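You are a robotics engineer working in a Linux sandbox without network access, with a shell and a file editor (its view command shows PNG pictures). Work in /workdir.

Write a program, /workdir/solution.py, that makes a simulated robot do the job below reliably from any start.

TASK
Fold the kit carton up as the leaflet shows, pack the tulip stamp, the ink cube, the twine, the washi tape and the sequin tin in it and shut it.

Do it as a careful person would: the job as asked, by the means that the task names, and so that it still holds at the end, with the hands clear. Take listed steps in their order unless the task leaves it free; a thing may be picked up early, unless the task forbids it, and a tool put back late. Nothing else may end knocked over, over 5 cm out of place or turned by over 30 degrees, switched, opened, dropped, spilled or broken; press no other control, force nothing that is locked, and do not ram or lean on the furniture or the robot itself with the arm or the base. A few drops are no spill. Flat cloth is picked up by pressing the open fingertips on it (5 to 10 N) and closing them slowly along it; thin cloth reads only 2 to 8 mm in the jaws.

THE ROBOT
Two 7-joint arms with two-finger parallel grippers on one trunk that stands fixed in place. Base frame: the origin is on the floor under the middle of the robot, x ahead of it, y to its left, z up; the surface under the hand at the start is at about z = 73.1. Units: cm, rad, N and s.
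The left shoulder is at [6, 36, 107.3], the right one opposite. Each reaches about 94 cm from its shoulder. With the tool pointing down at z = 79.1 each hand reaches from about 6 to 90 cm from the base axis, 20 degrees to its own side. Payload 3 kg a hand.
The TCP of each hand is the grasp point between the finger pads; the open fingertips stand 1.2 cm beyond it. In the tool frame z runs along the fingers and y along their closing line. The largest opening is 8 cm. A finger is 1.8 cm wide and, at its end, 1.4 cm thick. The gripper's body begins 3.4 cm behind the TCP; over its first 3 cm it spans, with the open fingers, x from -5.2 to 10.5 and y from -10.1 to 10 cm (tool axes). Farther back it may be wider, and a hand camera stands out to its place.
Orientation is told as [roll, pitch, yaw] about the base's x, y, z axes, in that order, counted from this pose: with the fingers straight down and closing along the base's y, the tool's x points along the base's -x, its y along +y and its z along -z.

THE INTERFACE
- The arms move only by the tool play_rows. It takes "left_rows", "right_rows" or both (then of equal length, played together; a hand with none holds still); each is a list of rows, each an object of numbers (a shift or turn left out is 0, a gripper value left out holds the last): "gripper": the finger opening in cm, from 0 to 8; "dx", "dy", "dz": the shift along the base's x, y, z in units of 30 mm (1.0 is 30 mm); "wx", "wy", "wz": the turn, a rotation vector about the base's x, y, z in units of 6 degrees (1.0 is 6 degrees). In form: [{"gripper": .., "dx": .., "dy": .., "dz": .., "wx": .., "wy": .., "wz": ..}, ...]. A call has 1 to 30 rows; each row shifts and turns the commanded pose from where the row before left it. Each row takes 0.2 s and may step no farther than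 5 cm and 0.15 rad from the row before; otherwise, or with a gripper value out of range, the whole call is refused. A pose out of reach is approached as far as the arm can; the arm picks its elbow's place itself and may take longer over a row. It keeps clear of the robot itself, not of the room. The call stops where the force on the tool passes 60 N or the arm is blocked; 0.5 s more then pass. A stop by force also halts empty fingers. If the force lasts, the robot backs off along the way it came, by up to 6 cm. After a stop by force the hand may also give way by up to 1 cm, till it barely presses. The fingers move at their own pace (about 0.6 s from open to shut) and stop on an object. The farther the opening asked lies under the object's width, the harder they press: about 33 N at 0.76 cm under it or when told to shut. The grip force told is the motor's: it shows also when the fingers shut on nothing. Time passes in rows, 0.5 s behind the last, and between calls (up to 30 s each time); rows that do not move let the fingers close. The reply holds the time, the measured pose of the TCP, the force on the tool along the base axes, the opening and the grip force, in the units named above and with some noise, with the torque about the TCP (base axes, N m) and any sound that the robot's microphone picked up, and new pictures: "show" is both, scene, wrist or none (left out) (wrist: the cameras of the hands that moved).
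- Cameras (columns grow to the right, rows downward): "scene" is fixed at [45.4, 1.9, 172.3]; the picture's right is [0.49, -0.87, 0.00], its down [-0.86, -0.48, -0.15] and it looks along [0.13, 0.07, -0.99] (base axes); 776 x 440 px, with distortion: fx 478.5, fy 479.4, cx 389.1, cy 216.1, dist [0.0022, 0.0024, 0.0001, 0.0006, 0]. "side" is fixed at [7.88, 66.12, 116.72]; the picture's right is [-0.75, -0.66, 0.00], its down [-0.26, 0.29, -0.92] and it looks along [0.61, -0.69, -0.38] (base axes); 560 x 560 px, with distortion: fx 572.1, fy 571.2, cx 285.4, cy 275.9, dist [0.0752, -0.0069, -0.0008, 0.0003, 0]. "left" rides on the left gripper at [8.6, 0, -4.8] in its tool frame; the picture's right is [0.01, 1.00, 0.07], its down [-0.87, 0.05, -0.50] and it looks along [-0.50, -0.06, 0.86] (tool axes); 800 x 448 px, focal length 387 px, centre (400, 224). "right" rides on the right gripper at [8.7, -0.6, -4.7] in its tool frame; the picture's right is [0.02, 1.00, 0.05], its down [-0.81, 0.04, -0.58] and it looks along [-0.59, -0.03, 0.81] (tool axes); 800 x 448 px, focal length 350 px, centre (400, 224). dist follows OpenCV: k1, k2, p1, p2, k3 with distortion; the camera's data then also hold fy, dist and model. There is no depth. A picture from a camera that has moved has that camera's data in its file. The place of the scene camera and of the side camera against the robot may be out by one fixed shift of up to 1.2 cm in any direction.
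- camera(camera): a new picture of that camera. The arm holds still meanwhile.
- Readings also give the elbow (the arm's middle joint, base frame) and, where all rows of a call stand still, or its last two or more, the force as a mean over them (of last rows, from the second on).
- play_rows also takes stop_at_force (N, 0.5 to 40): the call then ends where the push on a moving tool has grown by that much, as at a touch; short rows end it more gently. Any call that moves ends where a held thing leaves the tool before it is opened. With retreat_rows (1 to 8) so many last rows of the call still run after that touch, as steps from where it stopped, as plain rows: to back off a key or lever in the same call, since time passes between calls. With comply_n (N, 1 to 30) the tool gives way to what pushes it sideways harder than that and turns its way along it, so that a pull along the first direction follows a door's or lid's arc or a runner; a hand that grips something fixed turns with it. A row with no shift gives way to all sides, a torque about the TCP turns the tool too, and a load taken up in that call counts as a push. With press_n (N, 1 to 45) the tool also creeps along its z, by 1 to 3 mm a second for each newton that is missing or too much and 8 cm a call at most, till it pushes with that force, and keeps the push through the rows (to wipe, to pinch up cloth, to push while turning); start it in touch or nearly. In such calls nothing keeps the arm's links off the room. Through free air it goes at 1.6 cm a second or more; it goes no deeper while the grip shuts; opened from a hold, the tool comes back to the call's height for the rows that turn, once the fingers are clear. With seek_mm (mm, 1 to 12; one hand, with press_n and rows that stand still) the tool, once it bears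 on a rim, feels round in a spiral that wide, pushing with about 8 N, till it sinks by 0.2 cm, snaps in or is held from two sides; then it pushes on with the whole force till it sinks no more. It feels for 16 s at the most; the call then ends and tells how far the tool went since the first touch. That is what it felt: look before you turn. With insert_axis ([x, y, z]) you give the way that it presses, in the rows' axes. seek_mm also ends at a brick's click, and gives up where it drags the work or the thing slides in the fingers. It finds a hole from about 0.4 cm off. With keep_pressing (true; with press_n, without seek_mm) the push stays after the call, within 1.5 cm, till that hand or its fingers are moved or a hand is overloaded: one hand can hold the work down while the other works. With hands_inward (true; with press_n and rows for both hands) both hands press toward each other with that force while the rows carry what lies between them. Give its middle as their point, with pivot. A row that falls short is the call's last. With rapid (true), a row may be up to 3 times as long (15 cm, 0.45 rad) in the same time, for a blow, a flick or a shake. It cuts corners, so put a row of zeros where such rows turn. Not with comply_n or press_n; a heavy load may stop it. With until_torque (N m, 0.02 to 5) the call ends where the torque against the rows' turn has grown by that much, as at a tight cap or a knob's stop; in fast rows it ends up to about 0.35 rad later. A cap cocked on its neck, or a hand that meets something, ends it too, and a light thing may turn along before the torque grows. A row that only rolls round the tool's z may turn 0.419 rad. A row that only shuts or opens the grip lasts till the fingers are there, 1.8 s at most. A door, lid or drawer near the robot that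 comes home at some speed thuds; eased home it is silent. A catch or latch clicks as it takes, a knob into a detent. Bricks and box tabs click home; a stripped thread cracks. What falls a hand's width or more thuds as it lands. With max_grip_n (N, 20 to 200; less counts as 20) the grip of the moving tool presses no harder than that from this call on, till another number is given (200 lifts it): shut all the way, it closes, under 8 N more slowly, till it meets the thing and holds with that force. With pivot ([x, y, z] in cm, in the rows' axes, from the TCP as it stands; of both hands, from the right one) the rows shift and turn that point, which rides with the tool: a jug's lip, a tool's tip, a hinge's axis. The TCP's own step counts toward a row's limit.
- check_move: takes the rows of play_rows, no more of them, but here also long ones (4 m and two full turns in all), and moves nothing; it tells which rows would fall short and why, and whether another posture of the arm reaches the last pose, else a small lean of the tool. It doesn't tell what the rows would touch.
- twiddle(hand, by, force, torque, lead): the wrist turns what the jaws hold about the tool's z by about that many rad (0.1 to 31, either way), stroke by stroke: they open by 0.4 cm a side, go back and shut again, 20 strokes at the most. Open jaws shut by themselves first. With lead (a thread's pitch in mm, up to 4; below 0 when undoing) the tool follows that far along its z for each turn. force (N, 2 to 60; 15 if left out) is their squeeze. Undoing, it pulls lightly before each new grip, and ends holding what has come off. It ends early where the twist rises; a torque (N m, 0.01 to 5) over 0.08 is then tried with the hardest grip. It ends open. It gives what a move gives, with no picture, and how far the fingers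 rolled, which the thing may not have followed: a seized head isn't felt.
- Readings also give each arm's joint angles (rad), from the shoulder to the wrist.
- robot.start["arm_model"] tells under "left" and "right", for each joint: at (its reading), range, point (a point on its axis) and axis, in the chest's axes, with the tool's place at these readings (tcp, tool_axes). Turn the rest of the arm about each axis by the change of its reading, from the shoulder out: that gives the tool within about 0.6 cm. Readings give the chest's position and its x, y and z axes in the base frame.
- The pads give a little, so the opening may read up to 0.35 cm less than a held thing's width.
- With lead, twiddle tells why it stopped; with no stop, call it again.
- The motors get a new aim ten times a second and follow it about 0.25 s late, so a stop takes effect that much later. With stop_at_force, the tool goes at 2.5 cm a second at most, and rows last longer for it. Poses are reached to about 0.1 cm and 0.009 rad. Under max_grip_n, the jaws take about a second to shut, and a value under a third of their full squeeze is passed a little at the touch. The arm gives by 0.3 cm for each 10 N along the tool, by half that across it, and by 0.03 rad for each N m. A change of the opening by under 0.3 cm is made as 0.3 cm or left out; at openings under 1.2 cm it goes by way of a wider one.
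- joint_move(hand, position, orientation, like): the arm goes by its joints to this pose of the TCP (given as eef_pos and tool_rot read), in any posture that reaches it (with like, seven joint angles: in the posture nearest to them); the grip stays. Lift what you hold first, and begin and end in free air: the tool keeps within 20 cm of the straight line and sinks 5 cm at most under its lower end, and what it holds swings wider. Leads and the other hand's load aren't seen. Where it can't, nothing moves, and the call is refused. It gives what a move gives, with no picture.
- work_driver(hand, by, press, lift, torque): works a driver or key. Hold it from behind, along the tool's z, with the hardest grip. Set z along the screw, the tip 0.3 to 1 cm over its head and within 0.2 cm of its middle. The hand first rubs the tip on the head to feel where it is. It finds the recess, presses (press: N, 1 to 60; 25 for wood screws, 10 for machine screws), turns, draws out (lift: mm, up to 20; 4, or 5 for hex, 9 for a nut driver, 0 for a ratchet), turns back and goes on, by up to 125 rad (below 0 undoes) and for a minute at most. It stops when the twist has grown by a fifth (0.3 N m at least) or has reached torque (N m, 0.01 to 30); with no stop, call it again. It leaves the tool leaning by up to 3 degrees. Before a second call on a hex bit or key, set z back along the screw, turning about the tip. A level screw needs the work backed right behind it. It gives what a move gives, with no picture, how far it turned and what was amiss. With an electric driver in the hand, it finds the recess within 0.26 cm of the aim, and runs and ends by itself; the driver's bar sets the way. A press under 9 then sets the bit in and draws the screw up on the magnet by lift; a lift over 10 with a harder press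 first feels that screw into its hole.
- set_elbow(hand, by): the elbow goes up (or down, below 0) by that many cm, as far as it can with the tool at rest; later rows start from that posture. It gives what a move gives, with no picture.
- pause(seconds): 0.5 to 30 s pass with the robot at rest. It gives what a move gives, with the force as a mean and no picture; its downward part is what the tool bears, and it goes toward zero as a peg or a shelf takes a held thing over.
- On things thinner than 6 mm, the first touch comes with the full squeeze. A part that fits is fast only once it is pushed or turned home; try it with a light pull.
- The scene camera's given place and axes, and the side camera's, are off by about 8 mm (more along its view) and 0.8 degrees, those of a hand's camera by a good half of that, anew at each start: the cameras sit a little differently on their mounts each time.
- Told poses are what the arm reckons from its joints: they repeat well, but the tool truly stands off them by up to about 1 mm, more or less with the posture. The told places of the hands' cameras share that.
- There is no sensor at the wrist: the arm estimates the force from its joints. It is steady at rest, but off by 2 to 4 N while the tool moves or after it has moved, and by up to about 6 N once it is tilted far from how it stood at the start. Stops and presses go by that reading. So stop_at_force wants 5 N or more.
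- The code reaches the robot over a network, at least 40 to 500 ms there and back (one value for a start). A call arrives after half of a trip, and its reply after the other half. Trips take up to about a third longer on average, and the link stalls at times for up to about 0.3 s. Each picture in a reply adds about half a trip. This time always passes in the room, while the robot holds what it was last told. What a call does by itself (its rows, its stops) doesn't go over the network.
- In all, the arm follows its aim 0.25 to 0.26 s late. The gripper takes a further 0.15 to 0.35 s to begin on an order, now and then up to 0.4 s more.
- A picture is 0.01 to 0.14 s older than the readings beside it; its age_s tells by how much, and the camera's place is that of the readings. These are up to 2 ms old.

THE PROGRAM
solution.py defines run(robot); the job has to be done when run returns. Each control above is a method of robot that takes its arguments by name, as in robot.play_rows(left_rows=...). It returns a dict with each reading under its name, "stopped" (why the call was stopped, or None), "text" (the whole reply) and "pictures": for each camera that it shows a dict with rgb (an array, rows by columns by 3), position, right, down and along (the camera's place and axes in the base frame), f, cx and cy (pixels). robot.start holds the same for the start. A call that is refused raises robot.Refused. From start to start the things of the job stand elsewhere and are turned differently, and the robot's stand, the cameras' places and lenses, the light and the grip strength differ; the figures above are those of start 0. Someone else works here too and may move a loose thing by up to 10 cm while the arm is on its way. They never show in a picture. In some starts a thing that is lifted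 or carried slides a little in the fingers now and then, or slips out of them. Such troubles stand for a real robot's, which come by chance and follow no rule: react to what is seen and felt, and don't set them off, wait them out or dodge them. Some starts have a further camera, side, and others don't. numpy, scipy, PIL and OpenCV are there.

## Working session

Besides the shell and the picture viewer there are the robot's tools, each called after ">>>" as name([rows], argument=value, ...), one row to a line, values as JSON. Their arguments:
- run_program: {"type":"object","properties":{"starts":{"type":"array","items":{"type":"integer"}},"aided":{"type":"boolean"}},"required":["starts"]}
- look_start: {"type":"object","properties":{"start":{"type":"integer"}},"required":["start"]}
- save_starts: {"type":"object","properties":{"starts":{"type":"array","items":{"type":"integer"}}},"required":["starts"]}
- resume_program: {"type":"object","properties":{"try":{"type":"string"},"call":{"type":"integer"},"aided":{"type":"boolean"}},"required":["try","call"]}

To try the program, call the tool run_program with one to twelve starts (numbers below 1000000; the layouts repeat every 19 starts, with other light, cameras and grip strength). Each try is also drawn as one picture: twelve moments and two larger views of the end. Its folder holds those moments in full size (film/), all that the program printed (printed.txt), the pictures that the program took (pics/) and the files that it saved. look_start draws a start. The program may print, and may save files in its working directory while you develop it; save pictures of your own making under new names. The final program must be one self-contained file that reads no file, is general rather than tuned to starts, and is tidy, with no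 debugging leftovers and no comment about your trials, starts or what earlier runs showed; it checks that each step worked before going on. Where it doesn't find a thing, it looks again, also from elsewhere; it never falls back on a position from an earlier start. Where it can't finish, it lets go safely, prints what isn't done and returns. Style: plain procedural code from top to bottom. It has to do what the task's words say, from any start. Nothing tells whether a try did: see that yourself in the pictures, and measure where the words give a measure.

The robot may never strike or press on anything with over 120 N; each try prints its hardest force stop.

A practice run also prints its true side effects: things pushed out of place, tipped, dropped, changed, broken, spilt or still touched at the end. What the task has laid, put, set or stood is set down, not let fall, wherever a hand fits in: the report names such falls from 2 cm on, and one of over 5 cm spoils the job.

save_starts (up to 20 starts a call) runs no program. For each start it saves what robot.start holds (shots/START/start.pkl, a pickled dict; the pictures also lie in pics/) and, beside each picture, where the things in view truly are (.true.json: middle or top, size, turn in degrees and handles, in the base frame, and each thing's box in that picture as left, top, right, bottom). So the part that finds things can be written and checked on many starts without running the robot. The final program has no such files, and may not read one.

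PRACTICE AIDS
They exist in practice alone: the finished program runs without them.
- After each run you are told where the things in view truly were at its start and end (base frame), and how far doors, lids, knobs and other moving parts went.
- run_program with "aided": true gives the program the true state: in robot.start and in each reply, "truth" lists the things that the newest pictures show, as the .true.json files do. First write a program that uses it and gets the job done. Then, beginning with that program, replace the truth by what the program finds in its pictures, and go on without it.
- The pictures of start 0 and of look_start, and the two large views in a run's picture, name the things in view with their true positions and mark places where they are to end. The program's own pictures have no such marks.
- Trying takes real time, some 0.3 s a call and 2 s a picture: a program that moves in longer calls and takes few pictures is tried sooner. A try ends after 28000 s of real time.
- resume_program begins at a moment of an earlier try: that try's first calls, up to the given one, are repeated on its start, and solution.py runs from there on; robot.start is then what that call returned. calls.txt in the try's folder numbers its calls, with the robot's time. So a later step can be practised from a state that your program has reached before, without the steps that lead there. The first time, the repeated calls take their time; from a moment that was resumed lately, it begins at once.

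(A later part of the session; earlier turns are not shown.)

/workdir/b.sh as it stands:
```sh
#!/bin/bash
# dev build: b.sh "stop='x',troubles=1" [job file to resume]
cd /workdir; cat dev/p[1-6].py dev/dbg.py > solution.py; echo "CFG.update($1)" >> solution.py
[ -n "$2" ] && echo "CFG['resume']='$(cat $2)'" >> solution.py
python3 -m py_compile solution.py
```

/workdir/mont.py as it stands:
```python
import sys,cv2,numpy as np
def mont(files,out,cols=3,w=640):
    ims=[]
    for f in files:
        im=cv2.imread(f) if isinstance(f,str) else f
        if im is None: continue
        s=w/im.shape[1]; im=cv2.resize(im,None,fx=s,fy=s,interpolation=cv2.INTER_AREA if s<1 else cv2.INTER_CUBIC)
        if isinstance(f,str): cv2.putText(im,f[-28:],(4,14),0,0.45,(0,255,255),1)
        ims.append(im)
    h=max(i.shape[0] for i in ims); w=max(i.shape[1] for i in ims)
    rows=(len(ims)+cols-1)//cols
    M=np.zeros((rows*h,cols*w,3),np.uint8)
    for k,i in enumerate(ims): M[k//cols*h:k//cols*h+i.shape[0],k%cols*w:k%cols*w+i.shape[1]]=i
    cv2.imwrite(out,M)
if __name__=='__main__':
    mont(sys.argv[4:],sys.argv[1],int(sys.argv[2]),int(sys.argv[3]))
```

>>> run_program(starts=[350,351,352,353,354,355,356,357,358,359])

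```text
start 350: the program ran to its end; ended at 1705 s after 669 calls; force stops 0; side effects: none; picture: runs/094_start350/film.png
truly, at the start (base frame, cm): kit carton middle [55.6, -7.4, 74.1], turned -3.0 degrees; tulip stamp middle [64.7, 24.8, 75.2], turned 92.0 degrees; kit carton inside top [55.6, -7.2, 74.2], turned -3.0 degrees; ink cube middle [75.5, -5.6, 74.9], turned -165.0 degrees; twine middle [78.5, -13.1, 74.9], turned 49.0 degrees; washi tape middle [78.9, 8.7, 74.8], turned -41.0 degrees; sequin tin middle [86.8, -26.8, 74.9], turned -170.0 degrees; kit carton left lid wing middle [47.0, 15.3, 74.1], turned to 0.0 degrees (shut 90.0, open 0.0); kit carton lid middle [56.7, 14.5, 74.1], turned to -0.0 degrees (shut 90.0, open 0.0); kit carton lid flap middle [57.2, 24.8, 74.1], turned to -0.0 degrees (shut 90.0, open 0.0); kit carton left back ear middle [45.4, 4.3, 74.1], turned to 0.0 degrees (shut 90.0, open 0.0); kit carton left front ear middle [44.3, -18.1, 74.1], turned to -0.0 degrees (shut 90.0, open 0.0); kit carton inner wall middle [54.7, -24.3, 74.1], turned to 0.0 degrees (shut 90.0, open 0.0); kit carton back wall middle [56.1, 3.8, 74.1], turned to 0.0 degrees (shut 90.0, open 0.0); kit carton wall top middle [54.9, -21.5, 74.1], turned to 0.0 degrees (shut 90.0, open 0.0); kit carton front wall middle [55.0, -18.6, 74.1], turned to -0.0 degrees (shut 90.0, open 0.0)
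truly, at the end (base frame, cm): kit carton middle [54.2, -8.5, 74.1], turned 0.0 degrees; tulip stamp middle [49.8, -8.3, 75.2], turned 180.0 degrees; kit carton inside top [54.2, -8.3, 74.2], turned 0.0 degrees; ink cube middle [54.5, -8.1, 75.2], turned -180.0 degrees; twine middle [58.9, -8.2, 75.2], turned 34.0 degrees; washi tape middle [54.3, -13.2, 75.1], turned -162.0 degrees; sequin tin middle [54.2, -3.1, 75.2], turned -96.0 degrees; model desk top middle [53.1, -63.0, 74.4], turned -107.0 degrees; model tulip middle [65.0, -50.4, 77.4], turned -64.0 degrees; model drawer unit middle [65.6, -59.6, 76.8], turned -102.0 degrees; model book chest middle [54.5, -75.0, 75.7], turned -127.0 degrees; model window wall middle [71.7, -41.4, 80.1], turned 26.0 degrees; wall rack middle [70.6, -44.5, 75.2], turned -64.0 degrees
truly, parts that move: kit carton left lid wing turns from 90 (shut) to 0 (open) degrees: 0 at the start, 0 to 163.4 on the way, 96.8 at the end; kit carton lid turns from 90 (shut) to 0 (open) degrees: -0 at the start, -3 to 92.1 on the way, 92.1 at the end; kit carton lid flap turns from 90 (shut) to 0 (open) degrees: -0 at the start, -0 to 103.2 on the way, 87.5 at the end; kit carton left back ear turns from 90 (shut) to 0 (open) degrees: 0 at the start, -58.4 to 151.3 on the way, 89.4 at the end; kit carton left front ear turns from 90 (shut) to 0 (open) degrees: -0 at the start, -58.5 to 154.1 on the way, 89.6 at the end; kit carton inner wall turns from 90 (shut) to 0 (open) degrees: 0 at the start, 0 to 121.1 on the way, 91.6 at the end; kit carton back wall turns from 90 (shut) to 0 (open) degrees: 0 at the start, -1 to 90.5 on the way, 87.5 at the end; kit carton wall top turns from 90 (shut) to 0 (open) degrees: 0 at the start, 0 to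 89.4 on the way, 87.6 at the end
The carton is folded, packed and shut.

start 351: the program ran to its end; ended at 1853 s after 713 calls; force stops 0; side effects: none; picture: runs/094_start351/film.png
truly, at the start (base frame, cm): kit carton middle [60.9, -11.0, 72.8], turned 0.0 degrees; tulip stamp middle [89.4, 19.6, 73.7], turned 104.0 degrees; kit carton inside top [60.9, -10.9, 73.0], turned 0.0 degrees; ink cube middle [84.4, -5.1, 73.6], turned 10.0 degrees; twine middle [70.4, 25.3, 73.6], turned 79.0 degrees; washi tape middle [84.1, -31.5, 73.6], turned -56.0 degrees; sequin tin middle [79.7, 4.6, 73.6], turned 43.0 degrees; kit carton left front ear middle [50.1, -22.2, 72.8], turned to -0.0 degrees (shut 90.0, open 0.0); kit carton lid flap middle [61.2, 21.1, 72.8], turned to 0.0 degrees (shut 90.0, open 0.0); kit carton left side middle [50.2, -10.9, 72.8], turned to -0.0 degrees (shut 90.0, open 0.0); kit carton front wall middle [60.8, -22.3, 72.8], turned to -0.0 degrees (shut 90.0, open 0.0); kit carton right lid wing middle [70.8, 11.1, 72.8], turned to 0.0 degrees (shut 90.0, open 0.0); kit carton lid middle [61.1, 10.9, 72.8], turned to 0.0 degrees (shut 90.0, open 0.0); kit carton wall top middle [60.8, -25.1, 72.8], turned to -0.0 degrees (shut 90.0, open 0.0); kit carton inner wall middle [60.7, -28.0, 72.8], turned to -0.0 degrees (shut 90.0, open 0.0); kit carton left lid wing middle [51.4, 11.3, 72.8], turned to 0.0 degrees (shut 90.0, open 0.0)
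truly, at the end (base frame, cm): kit carton middle [59.0, -8.0, 72.8], turned 0.0 degrees; tulip stamp middle [54.6, -7.8, 74.0], turned -180.0 degrees; kit carton inside top [59.0, -7.8, 73.0], turned 0.0 degrees; ink cube middle [59.3, -7.7, 73.9], turned 0.0 degrees; twine middle [63.8, -7.6, 73.9], turned 109.0 degrees; washi tape middle [59.1, -12.5, 73.9], turned 0.0 degrees; sequin tin middle [58.9, -2.7, 73.9], turned -32.0 degrees; model tulip middle [49.9, -45.3, 76.3], turned -102.0 degrees; model desk top middle [50.6, -56.4, 73.2], turned -97.0 degrees; model window wall middle [61.0, -42.1, 79.1], turned -12.0 degrees; model drawer unit middle [57.9, -55.1, 75.5], turned -91.0 degrees; model clock wall middle [63.3, -48.1, 79.1], turned -12.0 degrees; model book chest middle [48.4, -68.9, 74.3], turned -99.0 degrees; wall rack middle [58.1, -44.0, 74.0], turned -102.0 degrees; model drawer unit middle [64.9, -58.3, 75.5], turned -49.0 degrees
truly, parts that move: kit carton left front ear turns from 90 (shut) to 0 (open) degrees: -0 at the start, -61.2 to 153.1 on the way, 89.6 at the end; kit carton lid flap turns from 90 (shut) to 0 (open) degrees: 0 at the start, 0 to 99.5 on the way, 86.8 at the end; kit carton left side turns from 90 (shut) to 0 (open) degrees: -0 at the start, -0 to 155.5 on the way, 89.9 at the end; kit carton front wall turns from 90 (shut) to 0 (open) degrees: -0 at the start, -0 to 91 on the way, 89.4 at the end; kit carton right lid wing turns from 90 (shut) to 0 (open) degrees: 0 at the start, 0 to 160.8 on the way, 95.5 at the end; kit carton lid turns from 90 (shut) to 0 (open) degrees: 0 at the start, -2.9 to 92.9 on the way, 92.9 at the end; kit carton wall top turns from 90 (shut) to 0 (open) degrees: -0 at the start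, -0 to 95 on the way, 89.9 at the end; kit carton inner wall turns from 90 (shut) to 0 (open) degrees: -0 at the start, -0 to 108.5 on the way, 89.3 at the end
pack: stopped in row 15 (right hand): the held thing left the tool; the commanded pose is now the measured one
The carton is folded, packed and shut.

start 352: the program ran to its end; ended at 1864 s after 695 calls; force stops 0; side effects: none; picture: runs/094_start352/film.png
truly, at the start (base frame, cm): kit carton middle [62.2, -15.5, 73.9], turned 2.0 degrees; tulip stamp middle [81.2, 10.5, 74.8], turned -124.0 degrees; kit carton inside top [62.2, -15.4, 74.1], turned 2.0 degrees; ink cube middle [89.6, 18.3, 74.7], turned 170.0 degrees; twine middle [80.8, -23.4, 74.8], turned -123.0 degrees; washi tape middle [83.3, -18.3, 74.6], turned -99.0 degrees; sequin tin middle [79.3, 17.9, 74.6], turned -111.0 degrees; model window wall middle [62.4, -42.5, 80.0], turned 9.0 degrees; kit carton inner wall middle [62.8, -32.5, 73.9], turned to -0.0 degrees (shut 90.0, open 0.0); kit carton left front ear middle [51.9, -27.1, 73.9], turned to -0.0 degrees (shut 90.0, open 0.0); kit carton wall top middle [62.7, -29.6, 73.9], turned to -0.0 degrees (shut 90.0, open 0.0); model clock wall middle [66.5, -47.2, 80.0], turned 9.0 degrees; model tulip middle [53.3, -49.3, 77.3], turned -81.0 degrees; kit carton front wall middle [62.6, -26.8, 73.9], turned to -0.0 degrees (shut 90.0, open 0.0); wall rack middle [60.4, -45.3, 75.1], turned -81.0 degrees; kit carton left side middle [51.5, -15.9, 73.9], turned to -0.0 degrees (shut 90.0, open 0.0)
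truly, at the end (base frame, cm): kit carton middle [58.5, -8.5, 73.9], turned 0.0 degrees; tulip stamp middle [54.2, -8.2, 75.1], turned -91.0 degrees; kit carton inside top [58.5, -8.3, 74.1], turned 0.0 degrees; ink cube middle [58.9, -8.2, 75.0], turned 179.0 degrees; twine middle [63.2, -8.4, 75.1], turned -139.0 degrees; washi tape middle [58.6, -12.9, 74.9], turned -24.0 degrees; sequin tin middle [58.7, -3.5, 74.9], turned -171.0 degrees; model tulip middle [53.3, -49.3, 77.3], turned -81.0 degrees; model desk top middle [48.8, -59.9, 74.3], turned -86.0 degrees; model window wall middle [62.4, -42.5, 80.0], turned 9.0 degrees; model drawer unit middle [60.8, -58.1, 76.7], turned -53.0 degrees; model clock wall middle [66.5, -47.2, 80.0], turned 9.0 degrees; model book chest middle [44.2, -73.1, 75.3], turned -143.0 degrees; wall rack middle [60.4, -45.3, 75.1], turned -81.0 degrees; model drawer unit middle [71.7, -58.1, 76.7], turned -69.0 degrees
truly, parts that move: kit carton inner wall turns from 90 (shut) to 0 (open) degrees: -0 at the start, -0 to 120.8 on the way, 91 at the end; kit carton left front ear turns from 90 (shut) to 0 (open) degrees: -0 at the start, -57.3 to 152.6 on the way, 89.6 at the end; kit carton wall top turns from 90 (shut) to 0 (open) degrees: -0 at the start, -0 to 89.2 on the way, 88.2 at the end; kit carton front wall turns from 90 (shut) to 0 (open) degrees: -0 at the start, -0 to 90.9 on the way, 89.4 at the end; kit carton left side turns from 90 (shut) to 0 (open) degrees: -0 at the start, -0 to 155.4 on the way, 89.2 at the end; kit carton left back ear turns from 90 (shut) to 0 (open) degrees: 0 at the start, -60.9 to 154.3 on the way, 89.4 at the end; kit carton back wall turns from 90 (shut) to 0 (open) degrees: -0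 at the start, -2 to 90.5 on the way, 87.5 at the end; kit carton left lid wing turns from 90 (shut) to 0 (open) degrees: 0 at the start, 0 to 163.8 on the way, 96.1 at the end
The carton is folded, packed and shut.

start 353: the program ran to its end; ended at 2160 s after 782 calls; force stops 0; side effects: none; picture: runs/094_start353/film.png
truly, at the start (base frame, cm): kit carton middle [62.0, -15.2, 73.3], turned -22.0 degrees; tulip stamp middle [76.4, 23.5, 74.1], turned 86.0 degrees; kit carton inside top [62.0, -15.1, 73.4], turned -22.0 degrees; ink cube middle [87.9, 4.9, 74.1], turned -126.0 degrees; twine middle [79.3, -13.0, 74.2], turned -74.0 degrees; washi tape middle [76.0, -34.9, 74.0], turned -101.0 degrees; sequin tin middle [74.4, -26.8, 74.1], turned 152.0 degrees; kit carton wall top middle [56.7, -28.3, 73.3], turned to 0.0 degrees (shut 90.0, open 0.0); kit carton inner wall middle [55.6, -31.0, 73.3], turned to 0.0 degrees (shut 90.0, open 0.0); kit carton front wall middle [57.8, -25.7, 73.3], turned to 0.0 degrees (shut 90.0, open 0.0); model tulip middle [56.8, -44.1, 76.6], turned -109.0 degrees; kit carton left front ear middle [47.8, -21.7, 73.3], turned to 0.0 degrees (shut 90.0, open 0.0); model window wall middle [67.7, -42.4, 79.2], turned -19.0 degrees; kit carton right front ear middle [67.7, -29.7, 73.3], turned to 0.0 degrees (shut 90.0, open 0.0); kit carton left lid wing middle [61.3, 9.0, 73.3], turned to 0.0 degrees (shut 90.0, open 0.0); kit carton left side middle [52.0, -11.2, 73.3], turned to -0.0 degrees (shut 90.0, open 0.0)
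truly, at the end (base frame, cm): kit carton middle [59.4, -8.3, 73.3], turned 0.0 degrees; tulip stamp middle [54.9, -8.1, 74.4], turned 180.0 degrees; kit carton inside top [59.4, -8.2, 73.4], turned 0.0 degrees; ink cube middle [59.6, -8.1, 74.4], turned 0.0 degrees; twine middle [63.7, -8.1, 74.5], turned -103.0 degrees; washi tape middle [59.3, -12.8, 74.3], turned 30.0 degrees; sequin tin middle [59.2, -2.9, 74.4], turned -147.0 degrees; model tulip middle [56.8, -44.1, 76.6], turned -109.0 degrees; model desk top middle [48.7, -61.8, 73.6], turned -69.0 degrees; model drawer unit middle [56.9, -60.9, 76.0], turned -66.0 degrees; model clock wall middle [69.1, -48.3, 79.2], turned -19.0 degrees; model window wall middle [67.7, -42.4, 79.2], turned -19.0 degrees; model book chest middle [48.5, -77.3, 74.8], turned -70.0 degrees; wall rack middle [64.7, -43.8, 74.4], turned -109.0 degrees
truly, parts that move: kit carton wall top turns from 90 (shut) to 0 (open) degrees: 0 at the start, 0 to 96.8 on the way, 90.2 at the end; kit carton inner wall turns from 90 (shut) to 0 (open) degrees: 0 at the start, 0 to 104.2 on the way, 89 at the end; kit carton front wall turns from 90 (shut) to 0 (open) degrees: 0 at the start, -0.1 to 91 on the way, 89.4 at the end; kit carton left front ear turns from 90 (shut) to 0 (open) degrees: 0 at the start, -48.6 to 152.1 on the way, 89.6 at the end; kit carton right front ear turns from 90 (shut) to 0 (open) degrees: 0 at the start, -53 to 150.2 on the way, 89.6 at the end; kit carton left lid wing turns from 90 (shut) to 0 (open) degrees: 0 at the start, 0 to 163.8 on the way, 97.5 at the end; kit carton left side turns from 90 (shut) to 0 (open) degrees: -0 at the start, -0 to 151.9 on the way, 89.9 at the end; kit carton left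 back ear turns from 90 (shut) to 0 (open) degrees: -0 at the start, -48.5 to 153.5 on the way, 89.5 at the end
raise_sides: the near side stands at only 29 degrees
pack: stopped in row 16 (left hand): the held thing left the tool; the commanded pose is now the measured one
The carton is folded, packed and shut.

start 354: the program ran to its end; ended at 1787 s after 690 calls; force stops 0; side effects: none; picture: runs/094_start354/film.png
truly, at the start (base frame, cm): kit carton middle [48.6, -9.0, 73.7], turned -5.0 degrees; tulip stamp middle [66.7, -0.7, 74.5], turned 62.0 degrees; kit carton inside top [48.6, -8.8, 73.8], turned -5.0 degrees; ink cube middle [68.5, -25.5, 74.5], turned -46.0 degrees; twine middle [73.1, -17.3, 74.6], turned 88.0 degrees; washi tape middle [78.7, -42.9, 74.4], turned -64.0 degrees; sequin tin middle [65.8, 10.1, 74.5], turned 70.0 degrees; model window wall middle [55.3, -47.5, 79.7], turned 16.0 degrees; model clock wall middle [59.9, -51.6, 79.7], turned 16.0 degrees; kit carton lid middle [50.4, 12.9, 73.7], turned to 0.0 degrees (shut 90.0, open 0.0); kit carton right lid wing middle [60.1, 12.4, 73.7], turned to 0.0 degrees (shut 90.0, open 0.0); kit carton back wall middle [49.5, 2.2, 73.7], turned to -0.0 degrees (shut 90.0, open 0.0); kit carton lid flap middle [51.2, 23.1, 73.7], turned to 0.0 degrees (shut 90.0, open 0.0); kit carton left lid wing middle [40.8, 14.0, 73.7], turned to 0.0 degrees (shut 90.0, open 0.0); model tulip middle [47.1, -55.2, 77.1], turned -74.0 degrees; kit carton right back ear middle [60.2, 1.3, 73.7], turned to 0.0 degrees (shut 90.0, open 0.0)
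truly, at the end (base frame, cm): kit carton middle [52.4, -8.4, 73.7], turned 0.0 degrees; tulip stamp middle [47.9, -8.0, 74.8], turned 0.0 degrees; kit carton inside top [52.4, -8.2, 73.8], turned 0.0 degrees; ink cube middle [52.5, -8.0, 74.8], turned -90.0 degrees; twine middle [56.7, -8.1, 74.9], turned 73.0 degrees; washi tape middle [52.1, -12.9, 74.7], turned -9.0 degrees; sequin tin middle [52.3, -3.0, 74.8], turned 25.0 degrees; model tulip middle [47.1, -55.2, 77.1], turned -74.0 degrees; model window wall middle [55.3, -47.5, 79.7], turned 16.0 degrees; model clock wall middle [59.9, -51.6, 79.7], turned 16.0 degrees; wall rack middle [53.7, -50.4, 74.8], turned -74.0 degrees; model drawer unit middle [52.0, -67.5, 76.5], turned -98.0 degrees; model desk top middle [39.8, -68.9, 74.0], turned -105.0 degrees; model drawer unit middle [61.9, -63.2, 76.5], turned -65.0 degrees
truly, parts that move: kit carton lid turns from 90 (shut) to 0 (open) degrees: 0 at the start, -3.1 to 92 on the way, 92 at the end; kit carton right lid wing turns from 90 (shut) to 0 (open) degrees: 0 at the start, 0 to 161.8 on the way, 96.1 at the end; kit carton back wall turns from 90 (shut) to 0 (open) degrees: -0 at the start, -1.1 to 90.5 on the way, 87.5 at the end; kit carton lid flap turns from 90 (shut) to 0 (open) degrees: 0 at the start, 0 to 100.6 on the way, 87.6 at the end; kit carton left lid wing turns from 90 (shut) to 0 (open) degrees: 0 at the start, 0 to 159.8 on the way, 95 at the end; kit carton right back ear turns from 90 (shut) to 0 (open) degrees: 0 at the start, -60.2 to 154 on the way, 89.4 at the end; kit carton inner wall turns from 90 (shut) to 0 (open) degrees: 0 at the start, 0 to 113 on the way, 90.1 at the end; kit carton wall top turns from 90 (shut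) to 0 (open) degrees: -0 at the start, -0 to 91.3 on the way, 89.1 at the end
pack: the washi tape was not gripped
The carton is folded, packed and shut.

start 355: the program ran to its end; ended at 1895 s after 715 calls; force stops 0; side effects: none; picture: runs/094_start355/film.png
truly, at the start (base frame, cm): kit carton middle [57.2, -1.3, 73.4], turned -9.0 degrees; tulip stamp middle [81.4, 0.3, 74.3], turned 153.0 degrees; kit carton inside top [57.3, -1.1, 73.6], turned -9.0 degrees; ink cube middle [78.8, 13.1, 74.2], turned -39.0 degrees; twine middle [71.6, -18.4, 74.3], turned -81.0 degrees; washi tape middle [80.9, -32.5, 74.1], turned 16.0 degrees; sequin tin middle [77.4, -5.0, 74.2], turned -159.0 degrees; model window wall middle [62.9, -45.0, 79.6], turned -15.0 degrees; model tulip middle [51.6, -47.4, 76.9], turned -105.0 degrees; kit carton left lid wing middle [51.0, 22.2, 73.4], turned to 0.0 degrees (shut 90.0, open 0.0); model clock wall middle [64.8, -51.0, 79.6], turned -15.0 degrees; kit carton lid middle [60.6, 20.4, 73.4], turned to 0.0 degrees (shut 90.0, open 0.0); kit carton left back ear middle [48.4, 11.4, 73.4], turned to 0.0 degrees (shut 90.0, open 0.0); kit carton inner wall middle [54.7, -18.0, 73.4], turned to 0.0 degrees (shut 90.0, open 0.0); wall rack middle [59.9, -46.7, 74.6], turned -105.0 degrees; kit carton back wall middle [58.9, 9.8, 73.4], turned to -0.0 degrees (shut 90.0, open 0.0)
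truly, at the end (base frame, cm): kit carton middle [55.2, -8.2, 73.4], turned 0.0 degrees; tulip stamp middle [51.0, -7.9, 74.6], turned -179.0 degrees; kit carton inside top [55.2, -8.0, 73.6], turned 0.0 degrees; ink cube middle [55.5, -7.9, 74.5], turned -1.0 degrees; twine middle [59.8, -7.9, 74.6], turned -111.0 degrees; washi tape middle [55.3, -12.6, 74.4], turned 106.0 degrees; sequin tin middle [55.3, -2.5, 74.5], turned -80.0 degrees; model tulip middle [51.6, -47.4, 76.9], turned -105.0 degrees; model desk top middle [47.0, -62.8, 73.8], turned -100.0 degrees; model drawer unit middle [54.3, -63.5, 76.1], turned -35.0 degrees; model window wall middle [62.9, -45.0, 79.6], turned -15.0 degrees; model clock wall middle [64.8, -51.0, 79.6], turned -15.0 degrees; wall rack middle [59.9, -46.7, 74.6], turned -105.0 degrees; model book chest middle [45.5, -76.7, 74.8], turned -100.0 degrees; model drawer unit middle [70.0, -63.3, 76.1], turned -98.0 degrees
truly, parts that move: kit carton left lid wing turns from 90 (shut) to 0 (open) degrees: 0 at the start, 0 to 163.3 on the way, 96.6 at the end; kit carton lid turns from 90 (shut) to 0 (open) degrees: 0 at the start, -3 to 92.1 on the way, 92.1 at the end; kit carton left back ear turns from 90 (shut) to 0 (open) degrees: 0 at the start, -60.9 to 151.7 on the way, 89.4 at the end; kit carton inner wall turns from 90 (shut) to 0 (open) degrees: 0 at the start, 0 to 108.5 on the way, 89.4 at the end; kit carton back wall turns from 90 (shut) to 0 (open) degrees: -0 at the start, -0.9 to 90.5 on the way, 87.5 at the end; kit carton wall top turns from 90 (shut) to 0 (open) degrees: -0 at the start, -0 to 97.4 on the way, 89.8 at the end; kit carton front wall turns from 90 (shut) to 0 (open) degrees: -0 at the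 start, -0 to 90.7 on the way, 89.4 at the end; kit carton right front ear turns from 90 (shut) to 0 (open) degrees: -0 at the start, -63 to 151 on the way, 89.6 at the end
raise_sides: the near side stands at only 36 degrees
raise_sides: the near side stands at only 35 degrees
The carton is folded, packed and shut.

start 356: the program ran to its end; ended at 2030 s after 743 calls; force stops 0; side effects: none; picture: runs/094_start356/film.png
truly, at the start (base frame, cm): kit carton middle [56.4, -1.9, 72.9], turned -24.0 degrees; tulip stamp middle [71.8, -24.0, 73.8], turned -68.0 degrees; kit carton inside top [56.4, -1.7, 73.1], turned -24.0 degrees; ink cube middle [75.3, 19.5, 74.0], turned -163.0 degrees; twine middle [82.5, 30.5, 73.8], turned 109.0 degrees; washi tape middle [73.6, 7.7, 74.0], turned -146.0 degrees; sequin tin middle [79.5, -4.3, 73.6], turned -112.0 degrees; kit carton inner wall middle [49.4, -17.3, 72.9], turned to -0.0 degrees (shut 90.0, open 0.0); kit carton wall top middle [50.6, -14.7, 72.9], turned to -0.0 degrees (shut 90.0, open 0.0); kit carton front wall middle [51.7, -12.1, 72.9], turned to -0.0 degrees (shut 90.0, open 0.0); kit carton right front ear middle [61.5, -16.5, 72.9], turned to 0.0 degrees (shut 90.0, open 0.0); model tulip middle [59.2, -36.1, 76.4], turned -99.0 degrees; model window wall middle [70.3, -32.4, 79.2], turned -9.0 degrees; kit carton left front ear middle [42.0, -7.7, 72.9], turned to -0.0 degrees (shut 90.0, open 0.0); kit carton right side middle [66.1, -6.3, 72.9], turned to -0.0 degrees (shut 90.0, open 0.0); kit carton left lid wing middle [56.7, 22.4, 72.9], turned to 0.0 degrees (shut 90.0, open 0.0)
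truly, at the end (base frame, cm): kit carton middle [55.5, -1.2, 72.9], turned -1.0 degrees; tulip stamp middle [50.9, -1.0, 74.1], turned -1.0 degrees; kit carton inside top [55.5, -1.1, 73.1], turned -1.0 degrees; ink cube middle [55.7, -0.8, 74.0], turned -179.0 degrees; twine middle [59.9, -1.0, 74.1], turned 142.0 degrees; washi tape middle [55.5, -5.5, 74.0], turned 148.0 degrees; sequin tin middle [55.5, 4.3, 73.9], turned -48.0 degrees; model desk top middle [54.7, -53.9, 73.3], turned -101.0 degrees; model tulip middle [59.2, -36.1, 76.4], turned -99.0 degrees; model drawer unit middle [66.3, -51.4, 75.8], turned -127.0 degrees; model book chest middle [57.9, -72.6, 74.4], turned -129.0 degrees; model clock wall middle [72.8, -38.3, 79.2], turned -9.0 degrees; model window wall middle [70.3, -32.4, 79.2], turned -9.0 degrees
truly, parts that move: kit carton inner wall turns from 90 (shut) to 0 (open) degrees: -0 at the start, -0 to 112.6 on the way, 90.3 at the end; kit carton wall top turns from 90 (shut) to 0 (open) degrees: -0 at the start, -0 to 89.1 on the way, 88.9 at the end; kit carton front wall turns from 90 (shut) to 0 (open) degrees: -0 at the start, -0 to 91.1 on the way, 89.4 at the end; kit carton right front ear turns from 90 (shut) to 0 (open) degrees: 0 at the start, -28 to 151.8 on the way, 89.6 at the end; kit carton left front ear turns from 90 (shut) to 0 (open) degrees: -0 at the start, -33.1 to 153.8 on the way, 89.6 at the end; kit carton right side turns from 90 (shut) to 0 (open) degrees: -0 at the start, -0 to 146.8 on the way, 89.2 at the end; kit carton left lid wing turns from 90 (shut) to 0 (open) degrees: 0 at the start, 0 to 158.6 on the way, 94.3 at the end; kit carton left back ear turns from 90 (shut) to 0 (open) degrees: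 0 at the start, -33 to 151.8 on the way, 89.4 at the end
lay_out: stopped in row 9 (left hand): the held thing left the tool; the commanded pose is now the measured one
pack: stopped in row 9 (left hand): the held thing left the tool; the commanded pose is now the measured one
pack: stopped in row 7 (right hand): the held thing left the tool; the commanded pose is now the measured one
The carton is folded, packed and shut.

start 357: the program ran to its end; ended at 1821 s after 717 calls; force stops 0; side effects: none; picture: runs/094_start357/film.png
truly, at the start (base frame, cm): kit carton middle [60.9, -8.4, 73.0], turned -10.0 degrees; tulip stamp middle [73.7, 23.8, 74.1], turned 10.0 degrees; kit carton inside top [61.0, -8.3, 73.1], turned -10.0 degrees; ink cube middle [72.1, 16.2, 74.1], turned 84.0 degrees; twine middle [75.7, -20.3, 73.8], turned -6.0 degrees; washi tape middle [80.2, 3.7, 73.7], turned -167.0 degrees; sequin tin middle [80.4, -3.1, 73.8], turned 9.0 degrees; kit carton front wall middle [58.9, -19.5, 73.0], turned to -0.0 degrees (shut 90.0, open 0.0); kit carton wall top middle [58.4, -22.3, 73.0], turned to 0.0 degrees (shut 90.0, open 0.0); kit carton left lid wing middle [55.3, 15.2, 73.0], turned to 0.0 degrees (shut 90.0, open 0.0); kit carton inner wall middle [57.9, -25.1, 73.0], turned to 0.0 degrees (shut 90.0, open 0.0); kit carton left front ear middle [48.4, -17.6, 73.0], turned to -0.0 degrees (shut 90.0, open 0.0); model window wall middle [67.0, -34.5, 79.1], turned -4.0 degrees; kit carton lid flap middle [66.6, 23.2, 73.0], turned to -0.0 degrees (shut 90.0, open 0.0); kit carton right front ear middle [69.5, -21.4, 73.0], turned to 0.0 degrees (shut 90.0, open 0.0); kit carton lid middle [64.8, 13.1, 73.0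], turned to 0.0 degrees (shut 90.0, open 0.0)
truly, at the end (base frame, cm): kit carton middle [53.5, -4.1, 73.0], turned 0.0 degrees; tulip stamp middle [49.2, -4.0, 74.1], turned 1.0 degrees; kit carton inside top [53.5, -3.9, 73.1], turned 0.0 degrees; ink cube middle [53.8, -4.2, 74.1], turned 89.0 degrees; twine middle [58.1, -4.0, 74.1], turned -7.0 degrees; washi tape middle [53.7, -9.0, 74.0], turned 104.0 degrees; sequin tin middle [53.7, 1.1, 74.1], turned 84.0 degrees; model tulip middle [56.4, -39.0, 76.4], turned -94.0 degrees; model desk top middle [53.3, -53.1, 73.3], turned -102.0 degrees; model drawer unit middle [62.3, -46.9, 75.9], turned -66.0 degrees; model book chest middle [52.2, -74.3, 74.4], turned -101.0 degrees; model window wall middle [67.0, -34.5, 79.1], turned -4.0 degrees; model clock wall middle [70.0, -40.1, 79.1], turned -4.0 degrees; wall rack middle [64.4, -36.7, 74.2], turned -94.0 degrees; model drawer unit middle [71.0, -50.6, 75.9], turned -73.0 degrees; model floor middle [67.0, -66.8, 73.7], turned -89.0 degrees
truly, parts that move: kit carton front wall turns from 90 (shut) to 0 (open) degrees: -0 at the start, -0 to 91.3 on the way, 89.4 at the end; kit carton wall top turns from 90 (shut) to 0 (open) degrees: 0 at the start, -0.1 to 89 on the way, 87.5 at the end; kit carton left lid wing turns from 90 (shut) to 0 (open) degrees: 0 at the start, 0 to 162.4 on the way, 96.3 at the end; kit carton inner wall turns from 90 (shut) to 0 (open) degrees: 0 at the start, 0 to 122.6 on the way, 91.7 at the end; kit carton left front ear turns from 90 (shut) to 0 (open) degrees: -0 at the start, -52.9 to 152.3 on the way, 89.6 at the end; kit carton lid flap turns from 90 (shut) to 0 (open) degrees: -0 at the start, -0 to 103.7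 on the way, 87.8 at the end; kit carton right front ear turns from 90 (shut) to 0 (open) degrees: 0 at the start, -56.4 to 150 on the way, 89.6 at the end; kit carton lid turns from 90 (shut) to 0 (open) degrees: 0 at the start, -1.8 to 91.8 on the way, 91.8 at the end
The carton is folded, packed and shut.

start 358: the program ran to its end; ended at 2151 s after 812 calls; force stops 0; side effects: none; picture: runs/094_start358/film.png
truly, at the start (base frame, cm): kit carton middle [61.0, 16.9, 72.5], turned -171.0 degrees; tulip stamp middle [78.9, -1.9, 73.3], turned -132.0 degrees; kit carton inside top [61.0, 16.7, 72.6], turned -171.0 degrees; ink cube middle [77.2, 16.4, 73.3], turned -179.0 degrees; twine middle [78.2, 25.9, 73.3], turned -143.0 degrees; washi tape middle [84.1, -16.1, 73.2], turned -7.0 degrees; sequin tin middle [77.2, 32.3, 73.2], turned -99.0 degrees; model window wall middle [65.7, -30.7, 78.8], turned 34.0 degrees; kit carton lid flap middle [66.2, -14.8, 72.5], turned to -0.0 degrees (shut 90.0, open 0.0); kit carton right lid wing middle [55.0, -6.6, 72.5], turned to -0.0 degrees (shut 90.0, open 0.0); kit carton lid middle [64.5, -4.7, 72.5], turned to 0.0 degrees (shut 90.0, open 0.0); model clock wall middle [71.7, -33.3, 78.8], turned 34.0 degrees; wall rack middle [65.0, -34.2, 73.7], turned -56.0 degrees; kit carton left lid wing middle [74.1, -3.5, 72.5], turned to 0.0 degrees (shut 90.0, open 0.0); kit carton right back ear middle [52.2, 4.2, 72.5], turned to -0.0 degrees (shut 90.0, open 0.0); kit carton inner wall middle [58.2, 33.7, 72.5], turned to -0.0 degrees (shut 90.0, open 0.0)
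truly, at the end (base frame, cm): kit carton middle [54.0, -7.1, 72.5], turned 0.0 degrees; tulip stamp middle [49.5, -6.4, 73.6], turned 180.0 degrees; kit carton inside top [54.0, -7.0, 72.6], turned 0.0 degrees; ink cube middle [54.1, -6.2, 73.6], turned 179.0 degrees; twine middle [58.6, -6.4, 73.6], turned -143.0 degrees; washi tape middle [54.0, -11.5, 73.5], turned 127.0 degrees; sequin tin middle [54.0, -1.5, 73.5], turned -160.0 degrees; model tulip middle [60.1, -41.0, 76.0], turned -56.0 degrees; model desk top middle [58.6, -53.7, 72.8], turned -112.0 degrees; model book chest middle [57.4, -70.9, 74.0], turned -90.0 degrees; model drawer unit middle [69.0, -53.9, 75.2], turned -112.0 degrees; model window wall middle [65.7, -30.7, 78.8], turned 34.0 degrees; wall rack middle [65.0, -34.2, 73.7], turned -56.0 degrees
truly, parts that move: kit carton lid flap turns from 90 (shut) to 0 (open) degrees: -0 at the start, -0 to 105.4 on the way, 87.5 at the end; kit carton right lid wing turns from 90 (shut) to 0 (open) degrees: -0 at the start, -0 to 161.8 on the way, 96.4 at the end; kit carton lid turns from 90 (shut) to 0 (open) degrees: 0 at the start, -2.3 to 92.2 on the way, 92.2 at the end; kit carton left lid wing turns from 90 (shut) to 0 (open) degrees: 0 at the start, 0 to 164.7 on the way, 98.2 at the end; kit carton right back ear turns from 90 (shut) to 0 (open) degrees: -0 at the start, -25.3 to 148.8 on the way, 89.4 at the end; kit carton inner wall turns from 90 (shut) to 0 (open) degrees: -0 at the start, -0 to 100.3 on the way, 89.4 at the end; kit carton back wall turns from 90 (shut) to 0 (open) degrees: -0 at the start, -0.5 to 90.5 on the way, 87.5 at the end; kit carton right front ear turns from 90 (shut) to 0 (open) degrees: 0 at the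 start, -25.3 to 152.3 on the way, 89.6 at the end
shut: the flap did not go in
The carton is folded, packed and shut.

start 359: the program ran to its end; ended at 1859 s after 668 calls; force stops 0; side effects: none; picture: runs/094_start359/film.png
truly, at the start (base frame, cm): kit carton middle [59.1, -3.4, 73.7], turned 37.0 degrees; tulip stamp middle [83.1, 6.8, 74.6], turned 166.0 degrees; kit carton inside top [59.0, -3.3, 73.9], turned 37.0 degrees; ink cube middle [80.4, -4.9, 74.6], turned 170.0 degrees; twine middle [74.9, 26.5, 74.6], turned -70.0 degrees; washi tape middle [81.8, -14.4, 74.4], turned -175.0 degrees; sequin tin middle [77.0, 19.8, 74.5], turned -107.0 degrees; kit carton left front ear middle [57.3, -18.8, 73.7], turned to -0.0 degrees (shut 90.0, open 0.0); model window wall middle [73.0, -40.3, 79.7], turned -12.0 degrees; kit carton inner wall middle [69.3, -17.0, 73.7], turned to -0.0 degrees (shut 90.0, open 0.0); kit carton wall top middle [67.6, -14.7, 73.7], turned to -0.0 degrees (shut 90.0, open 0.0); model tulip middle [62.3, -43.4, 77.1], turned -102.0 degrees; kit carton front wall middle [65.8, -12.4, 73.7], turned to -0.0 degrees (shut 90.0, open 0.0); wall rack middle [70.2, -42.1, 74.9], turned -102.0 degrees; model clock wall middle [75.2, -46.0, 79.7], turned -12.0 degrees; kit carton left side middle [50.5, -9.8, 73.7], turned to 0.0 degrees (shut 90.0, open 0.0)
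truly, at the end (base frame, cm): kit carton middle [55.2, -6.6, 73.7], turned 0.0 degrees; tulip stamp middle [50.8, -6.1, 74.9], turned 180.0 degrees; kit carton inside top [55.2, -6.5, 73.9], turned 0.0 degrees; ink cube middle [55.4, -6.3, 74.9], turned 179.0 degrees; twine middle [59.7, -6.1, 74.9], turned -56.0 degrees; washi tape middle [55.2, -10.8, 74.7], turned -115.0 degrees; sequin tin middle [55.1, -1.0, 74.8], turned 178.0 degrees; model desk top middle [46.6, -61.8, 74.1], turned -79.0 degrees; model drawer unit middle [57.8, -50.2, 76.5], turned -63.0 degrees; model tulip middle [62.3, -43.4, 77.1], turned -102.0 degrees; model book chest middle [53.2, -70.8, 75.2], turned -132.0 degrees; model window wall middle [73.0, -40.3, 79.7], turned -12.0 degrees; model clock wall middle [75.2, -46.0, 79.7], turned -12.0 degrees; wall rack middle [70.2, -42.1, 74.9], turned -102.0 degrees
truly, parts that move: kit carton left front ear turns from 90 (shut) to 0 (open) degrees: -0 at the start, -55 to 151.2 on the way, 89.6 at the end; kit carton inner wall turns from 90 (shut) to 0 (open) degrees: -0 at the start, -0 to 99.6 on the way, 87.8 at the end; kit carton wall top turns from 90 (shut) to 0 (open) degrees: -0 at the start, -0 to 96.1 on the way, 91.4 at the end; kit carton front wall turns from 90 (shut) to 0 (open) degrees: -0 at the start, -0 to 91 on the way, 89.4 at the end; kit carton left side turns from 90 (shut) to 0 (open) degrees: 0 at the start, 0 to 153.6 on the way, 89.9 at the end; kit carton lid flap turns from 90 (shut) to 0 (open) degrees: 0 at the start, 0 to 100.6 on the way, 87.4 at the end; kit carton back wall turns from 90 (shut) to 0 (open) degrees: -0 at the start, -0.6 to 90.5 on the way, 87.5 at the end; kit carton lid turns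 from 90 (shut) to 0 (open) degrees: -0 at the start, -3 to 92.3 on the way, 92.3 at the end
The carton is folded, packed and shut.
```

```bash
cd /workdir && python3 mont.py /tmp/m.png 5 300 $(for s in 350 351 352 353 354 355 356 357 358 359; do ls runs/094_start$s/pics/*_right.png | tail -1; done); ls runs/094_start355/pics/*.png | xargs -n1 basename | sed -n 25,85p | tr '\n' ' '
```

```text
080_scene.png 082_left.png 101_left.png 102_scene.png 106_left.png 107_scene.png 112_left.png 113_scene.png 120_left.png 121_scene.png 122_left.png 123_scene.png 129_right.png 130_scene.png 135_right.png 136_scene.png 146_right.png 147_scene.png 151_right.png 152_scene.png 161_right.png 162_scene.png 169_right.png 170_scene.png 178_right.png 179_scene.png 188_right.png 189_scene.png 199_left.png 200_scene.png 205_right.png 206_scene.png 214_right.png 215_scene.png 224_right.png 225_scene.png 234_left.png 235_scene.png 240_right.png 241_scene.png 249_right.png 250_scene.png 258_right.png 259_scene.png 266_left.png 267_scene.png 270_right.png 271_scene.png 274_right.png 275_scene.png 281_right.png 282_scene.png 290_right.png 291_scene.png 297_left.png 298_scene.png 301_right.png 302_scene.png 305_left.png 306_scene.png 312_left.png 
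```

View /tmp/m.png

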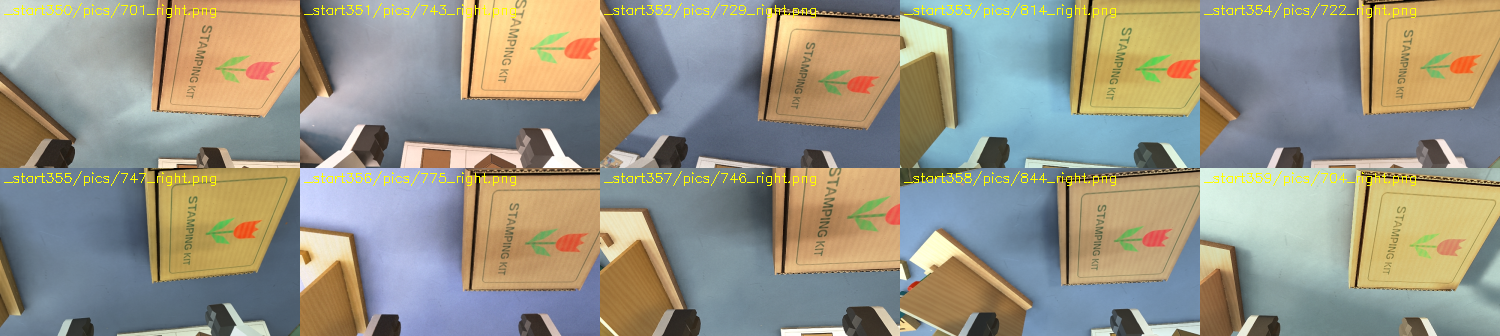

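```bash
cd /workdir && P=runs/094_start355/pics && python3 mont.py /tmp/m.png 3 500 $P/169_right.png $P/188_right.png $P/200_scene.png $P/214_right.png $P/224_right.png $P/235_scene.png $P/249_right.png $P/258_right.png $P/267_scene.png; sed -n 150,245p runs/094_start355/calls.txt | awk '{printf "%s:%s:%s ", $1,$2,substr($4,1,3)}'
```

```text
150:388.6:cam 151:390.6:pla 152:397.3:pla 153:398.2:pla 154:407.9:pau 155:411.4:pla 156:413.3:pla 157:415.8:pla 158:416.0:cam 159:416.3:cam 160:419.4:pau 161:421.5:pla 162:423.4:pla 163:428.1:pla 164:429.3:joi 165:431.4:pla 166:436.1:pla 167:439.0:joi 168:439.2:cam 169:439.5:cam 170:443.4:joi 171:445.9:joi 172:450.9:pla 173:456.6:pla 174:456.9:cam 175:457.1:cam 176:459.9:pla 177:462.6:pla 178:463.7:pla 179:466.2:pla 180:470.7:pla 181:473.4:pla 182:475.1:pla 183:475.2:cam 184:475.5:cam 185:477.5:pla 186:484.4:pla 187:485.3:pla 188:494.9:pau 189:499.2:pla 190:501.1:pla 191:503.6:pla 192:503.8:cam 193:504.1:cam 194:507.2:pau 195:509.4:pla 196:511.3:pla 197:516.0:pla 198:517.2:joi 199:519.3:pla 200:524.0:pla 201:526.4:joi 202:526.5:cam 203:526.9:cam 204:530.5:joi 205:533.8:joi 206:538.9:pla 207:544.8:pla 208:545.0:cam 209:545.3:cam 210:548.1:pla 211:550.8:pla 212:551.8:pla 213:554.3:pla 214:558.9:pla 215:561.5:pla 216:563.8:pla 217:564.0:cam 218:564.3:cam 219:566.3:pla 220:573.2:pla 221:574.1:pla 222:583.8:pau 223:587.3:pla 224:589.9:pla 225:592.4:pla 226:592.6:cam 227:592.9:cam 228:595.7:pla 229:600.4:pla 230:601.6:joi 231:603.7:pla 232:608.4:pla 233:610.6:joi 234:610.8:cam 235:611.0:cam 236:618.5:pla 237:623.4:pla 238:623.6:cam 239:623.9:cam 240:626.1:pla 241:628.8:pla 242:629.1:cam 243:629.4:cam 244:634.0:pla 245:640.1:pla 
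```

View /tmp/m.png

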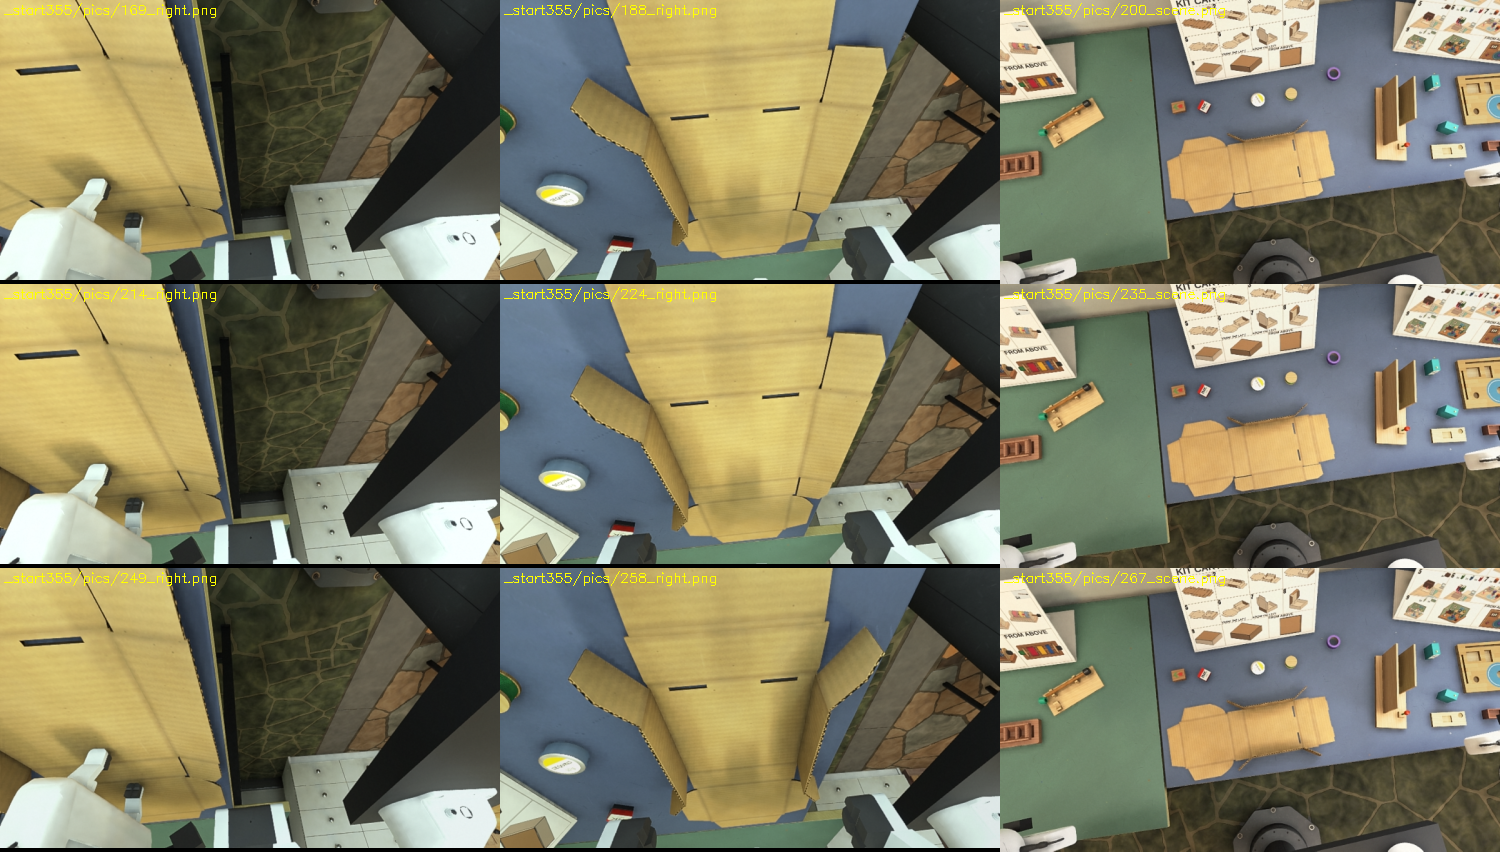

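```bash
cd /workdir && ./b.sh "stop='fold_front_ears',troubles=1"
```

```text
(no output)
```

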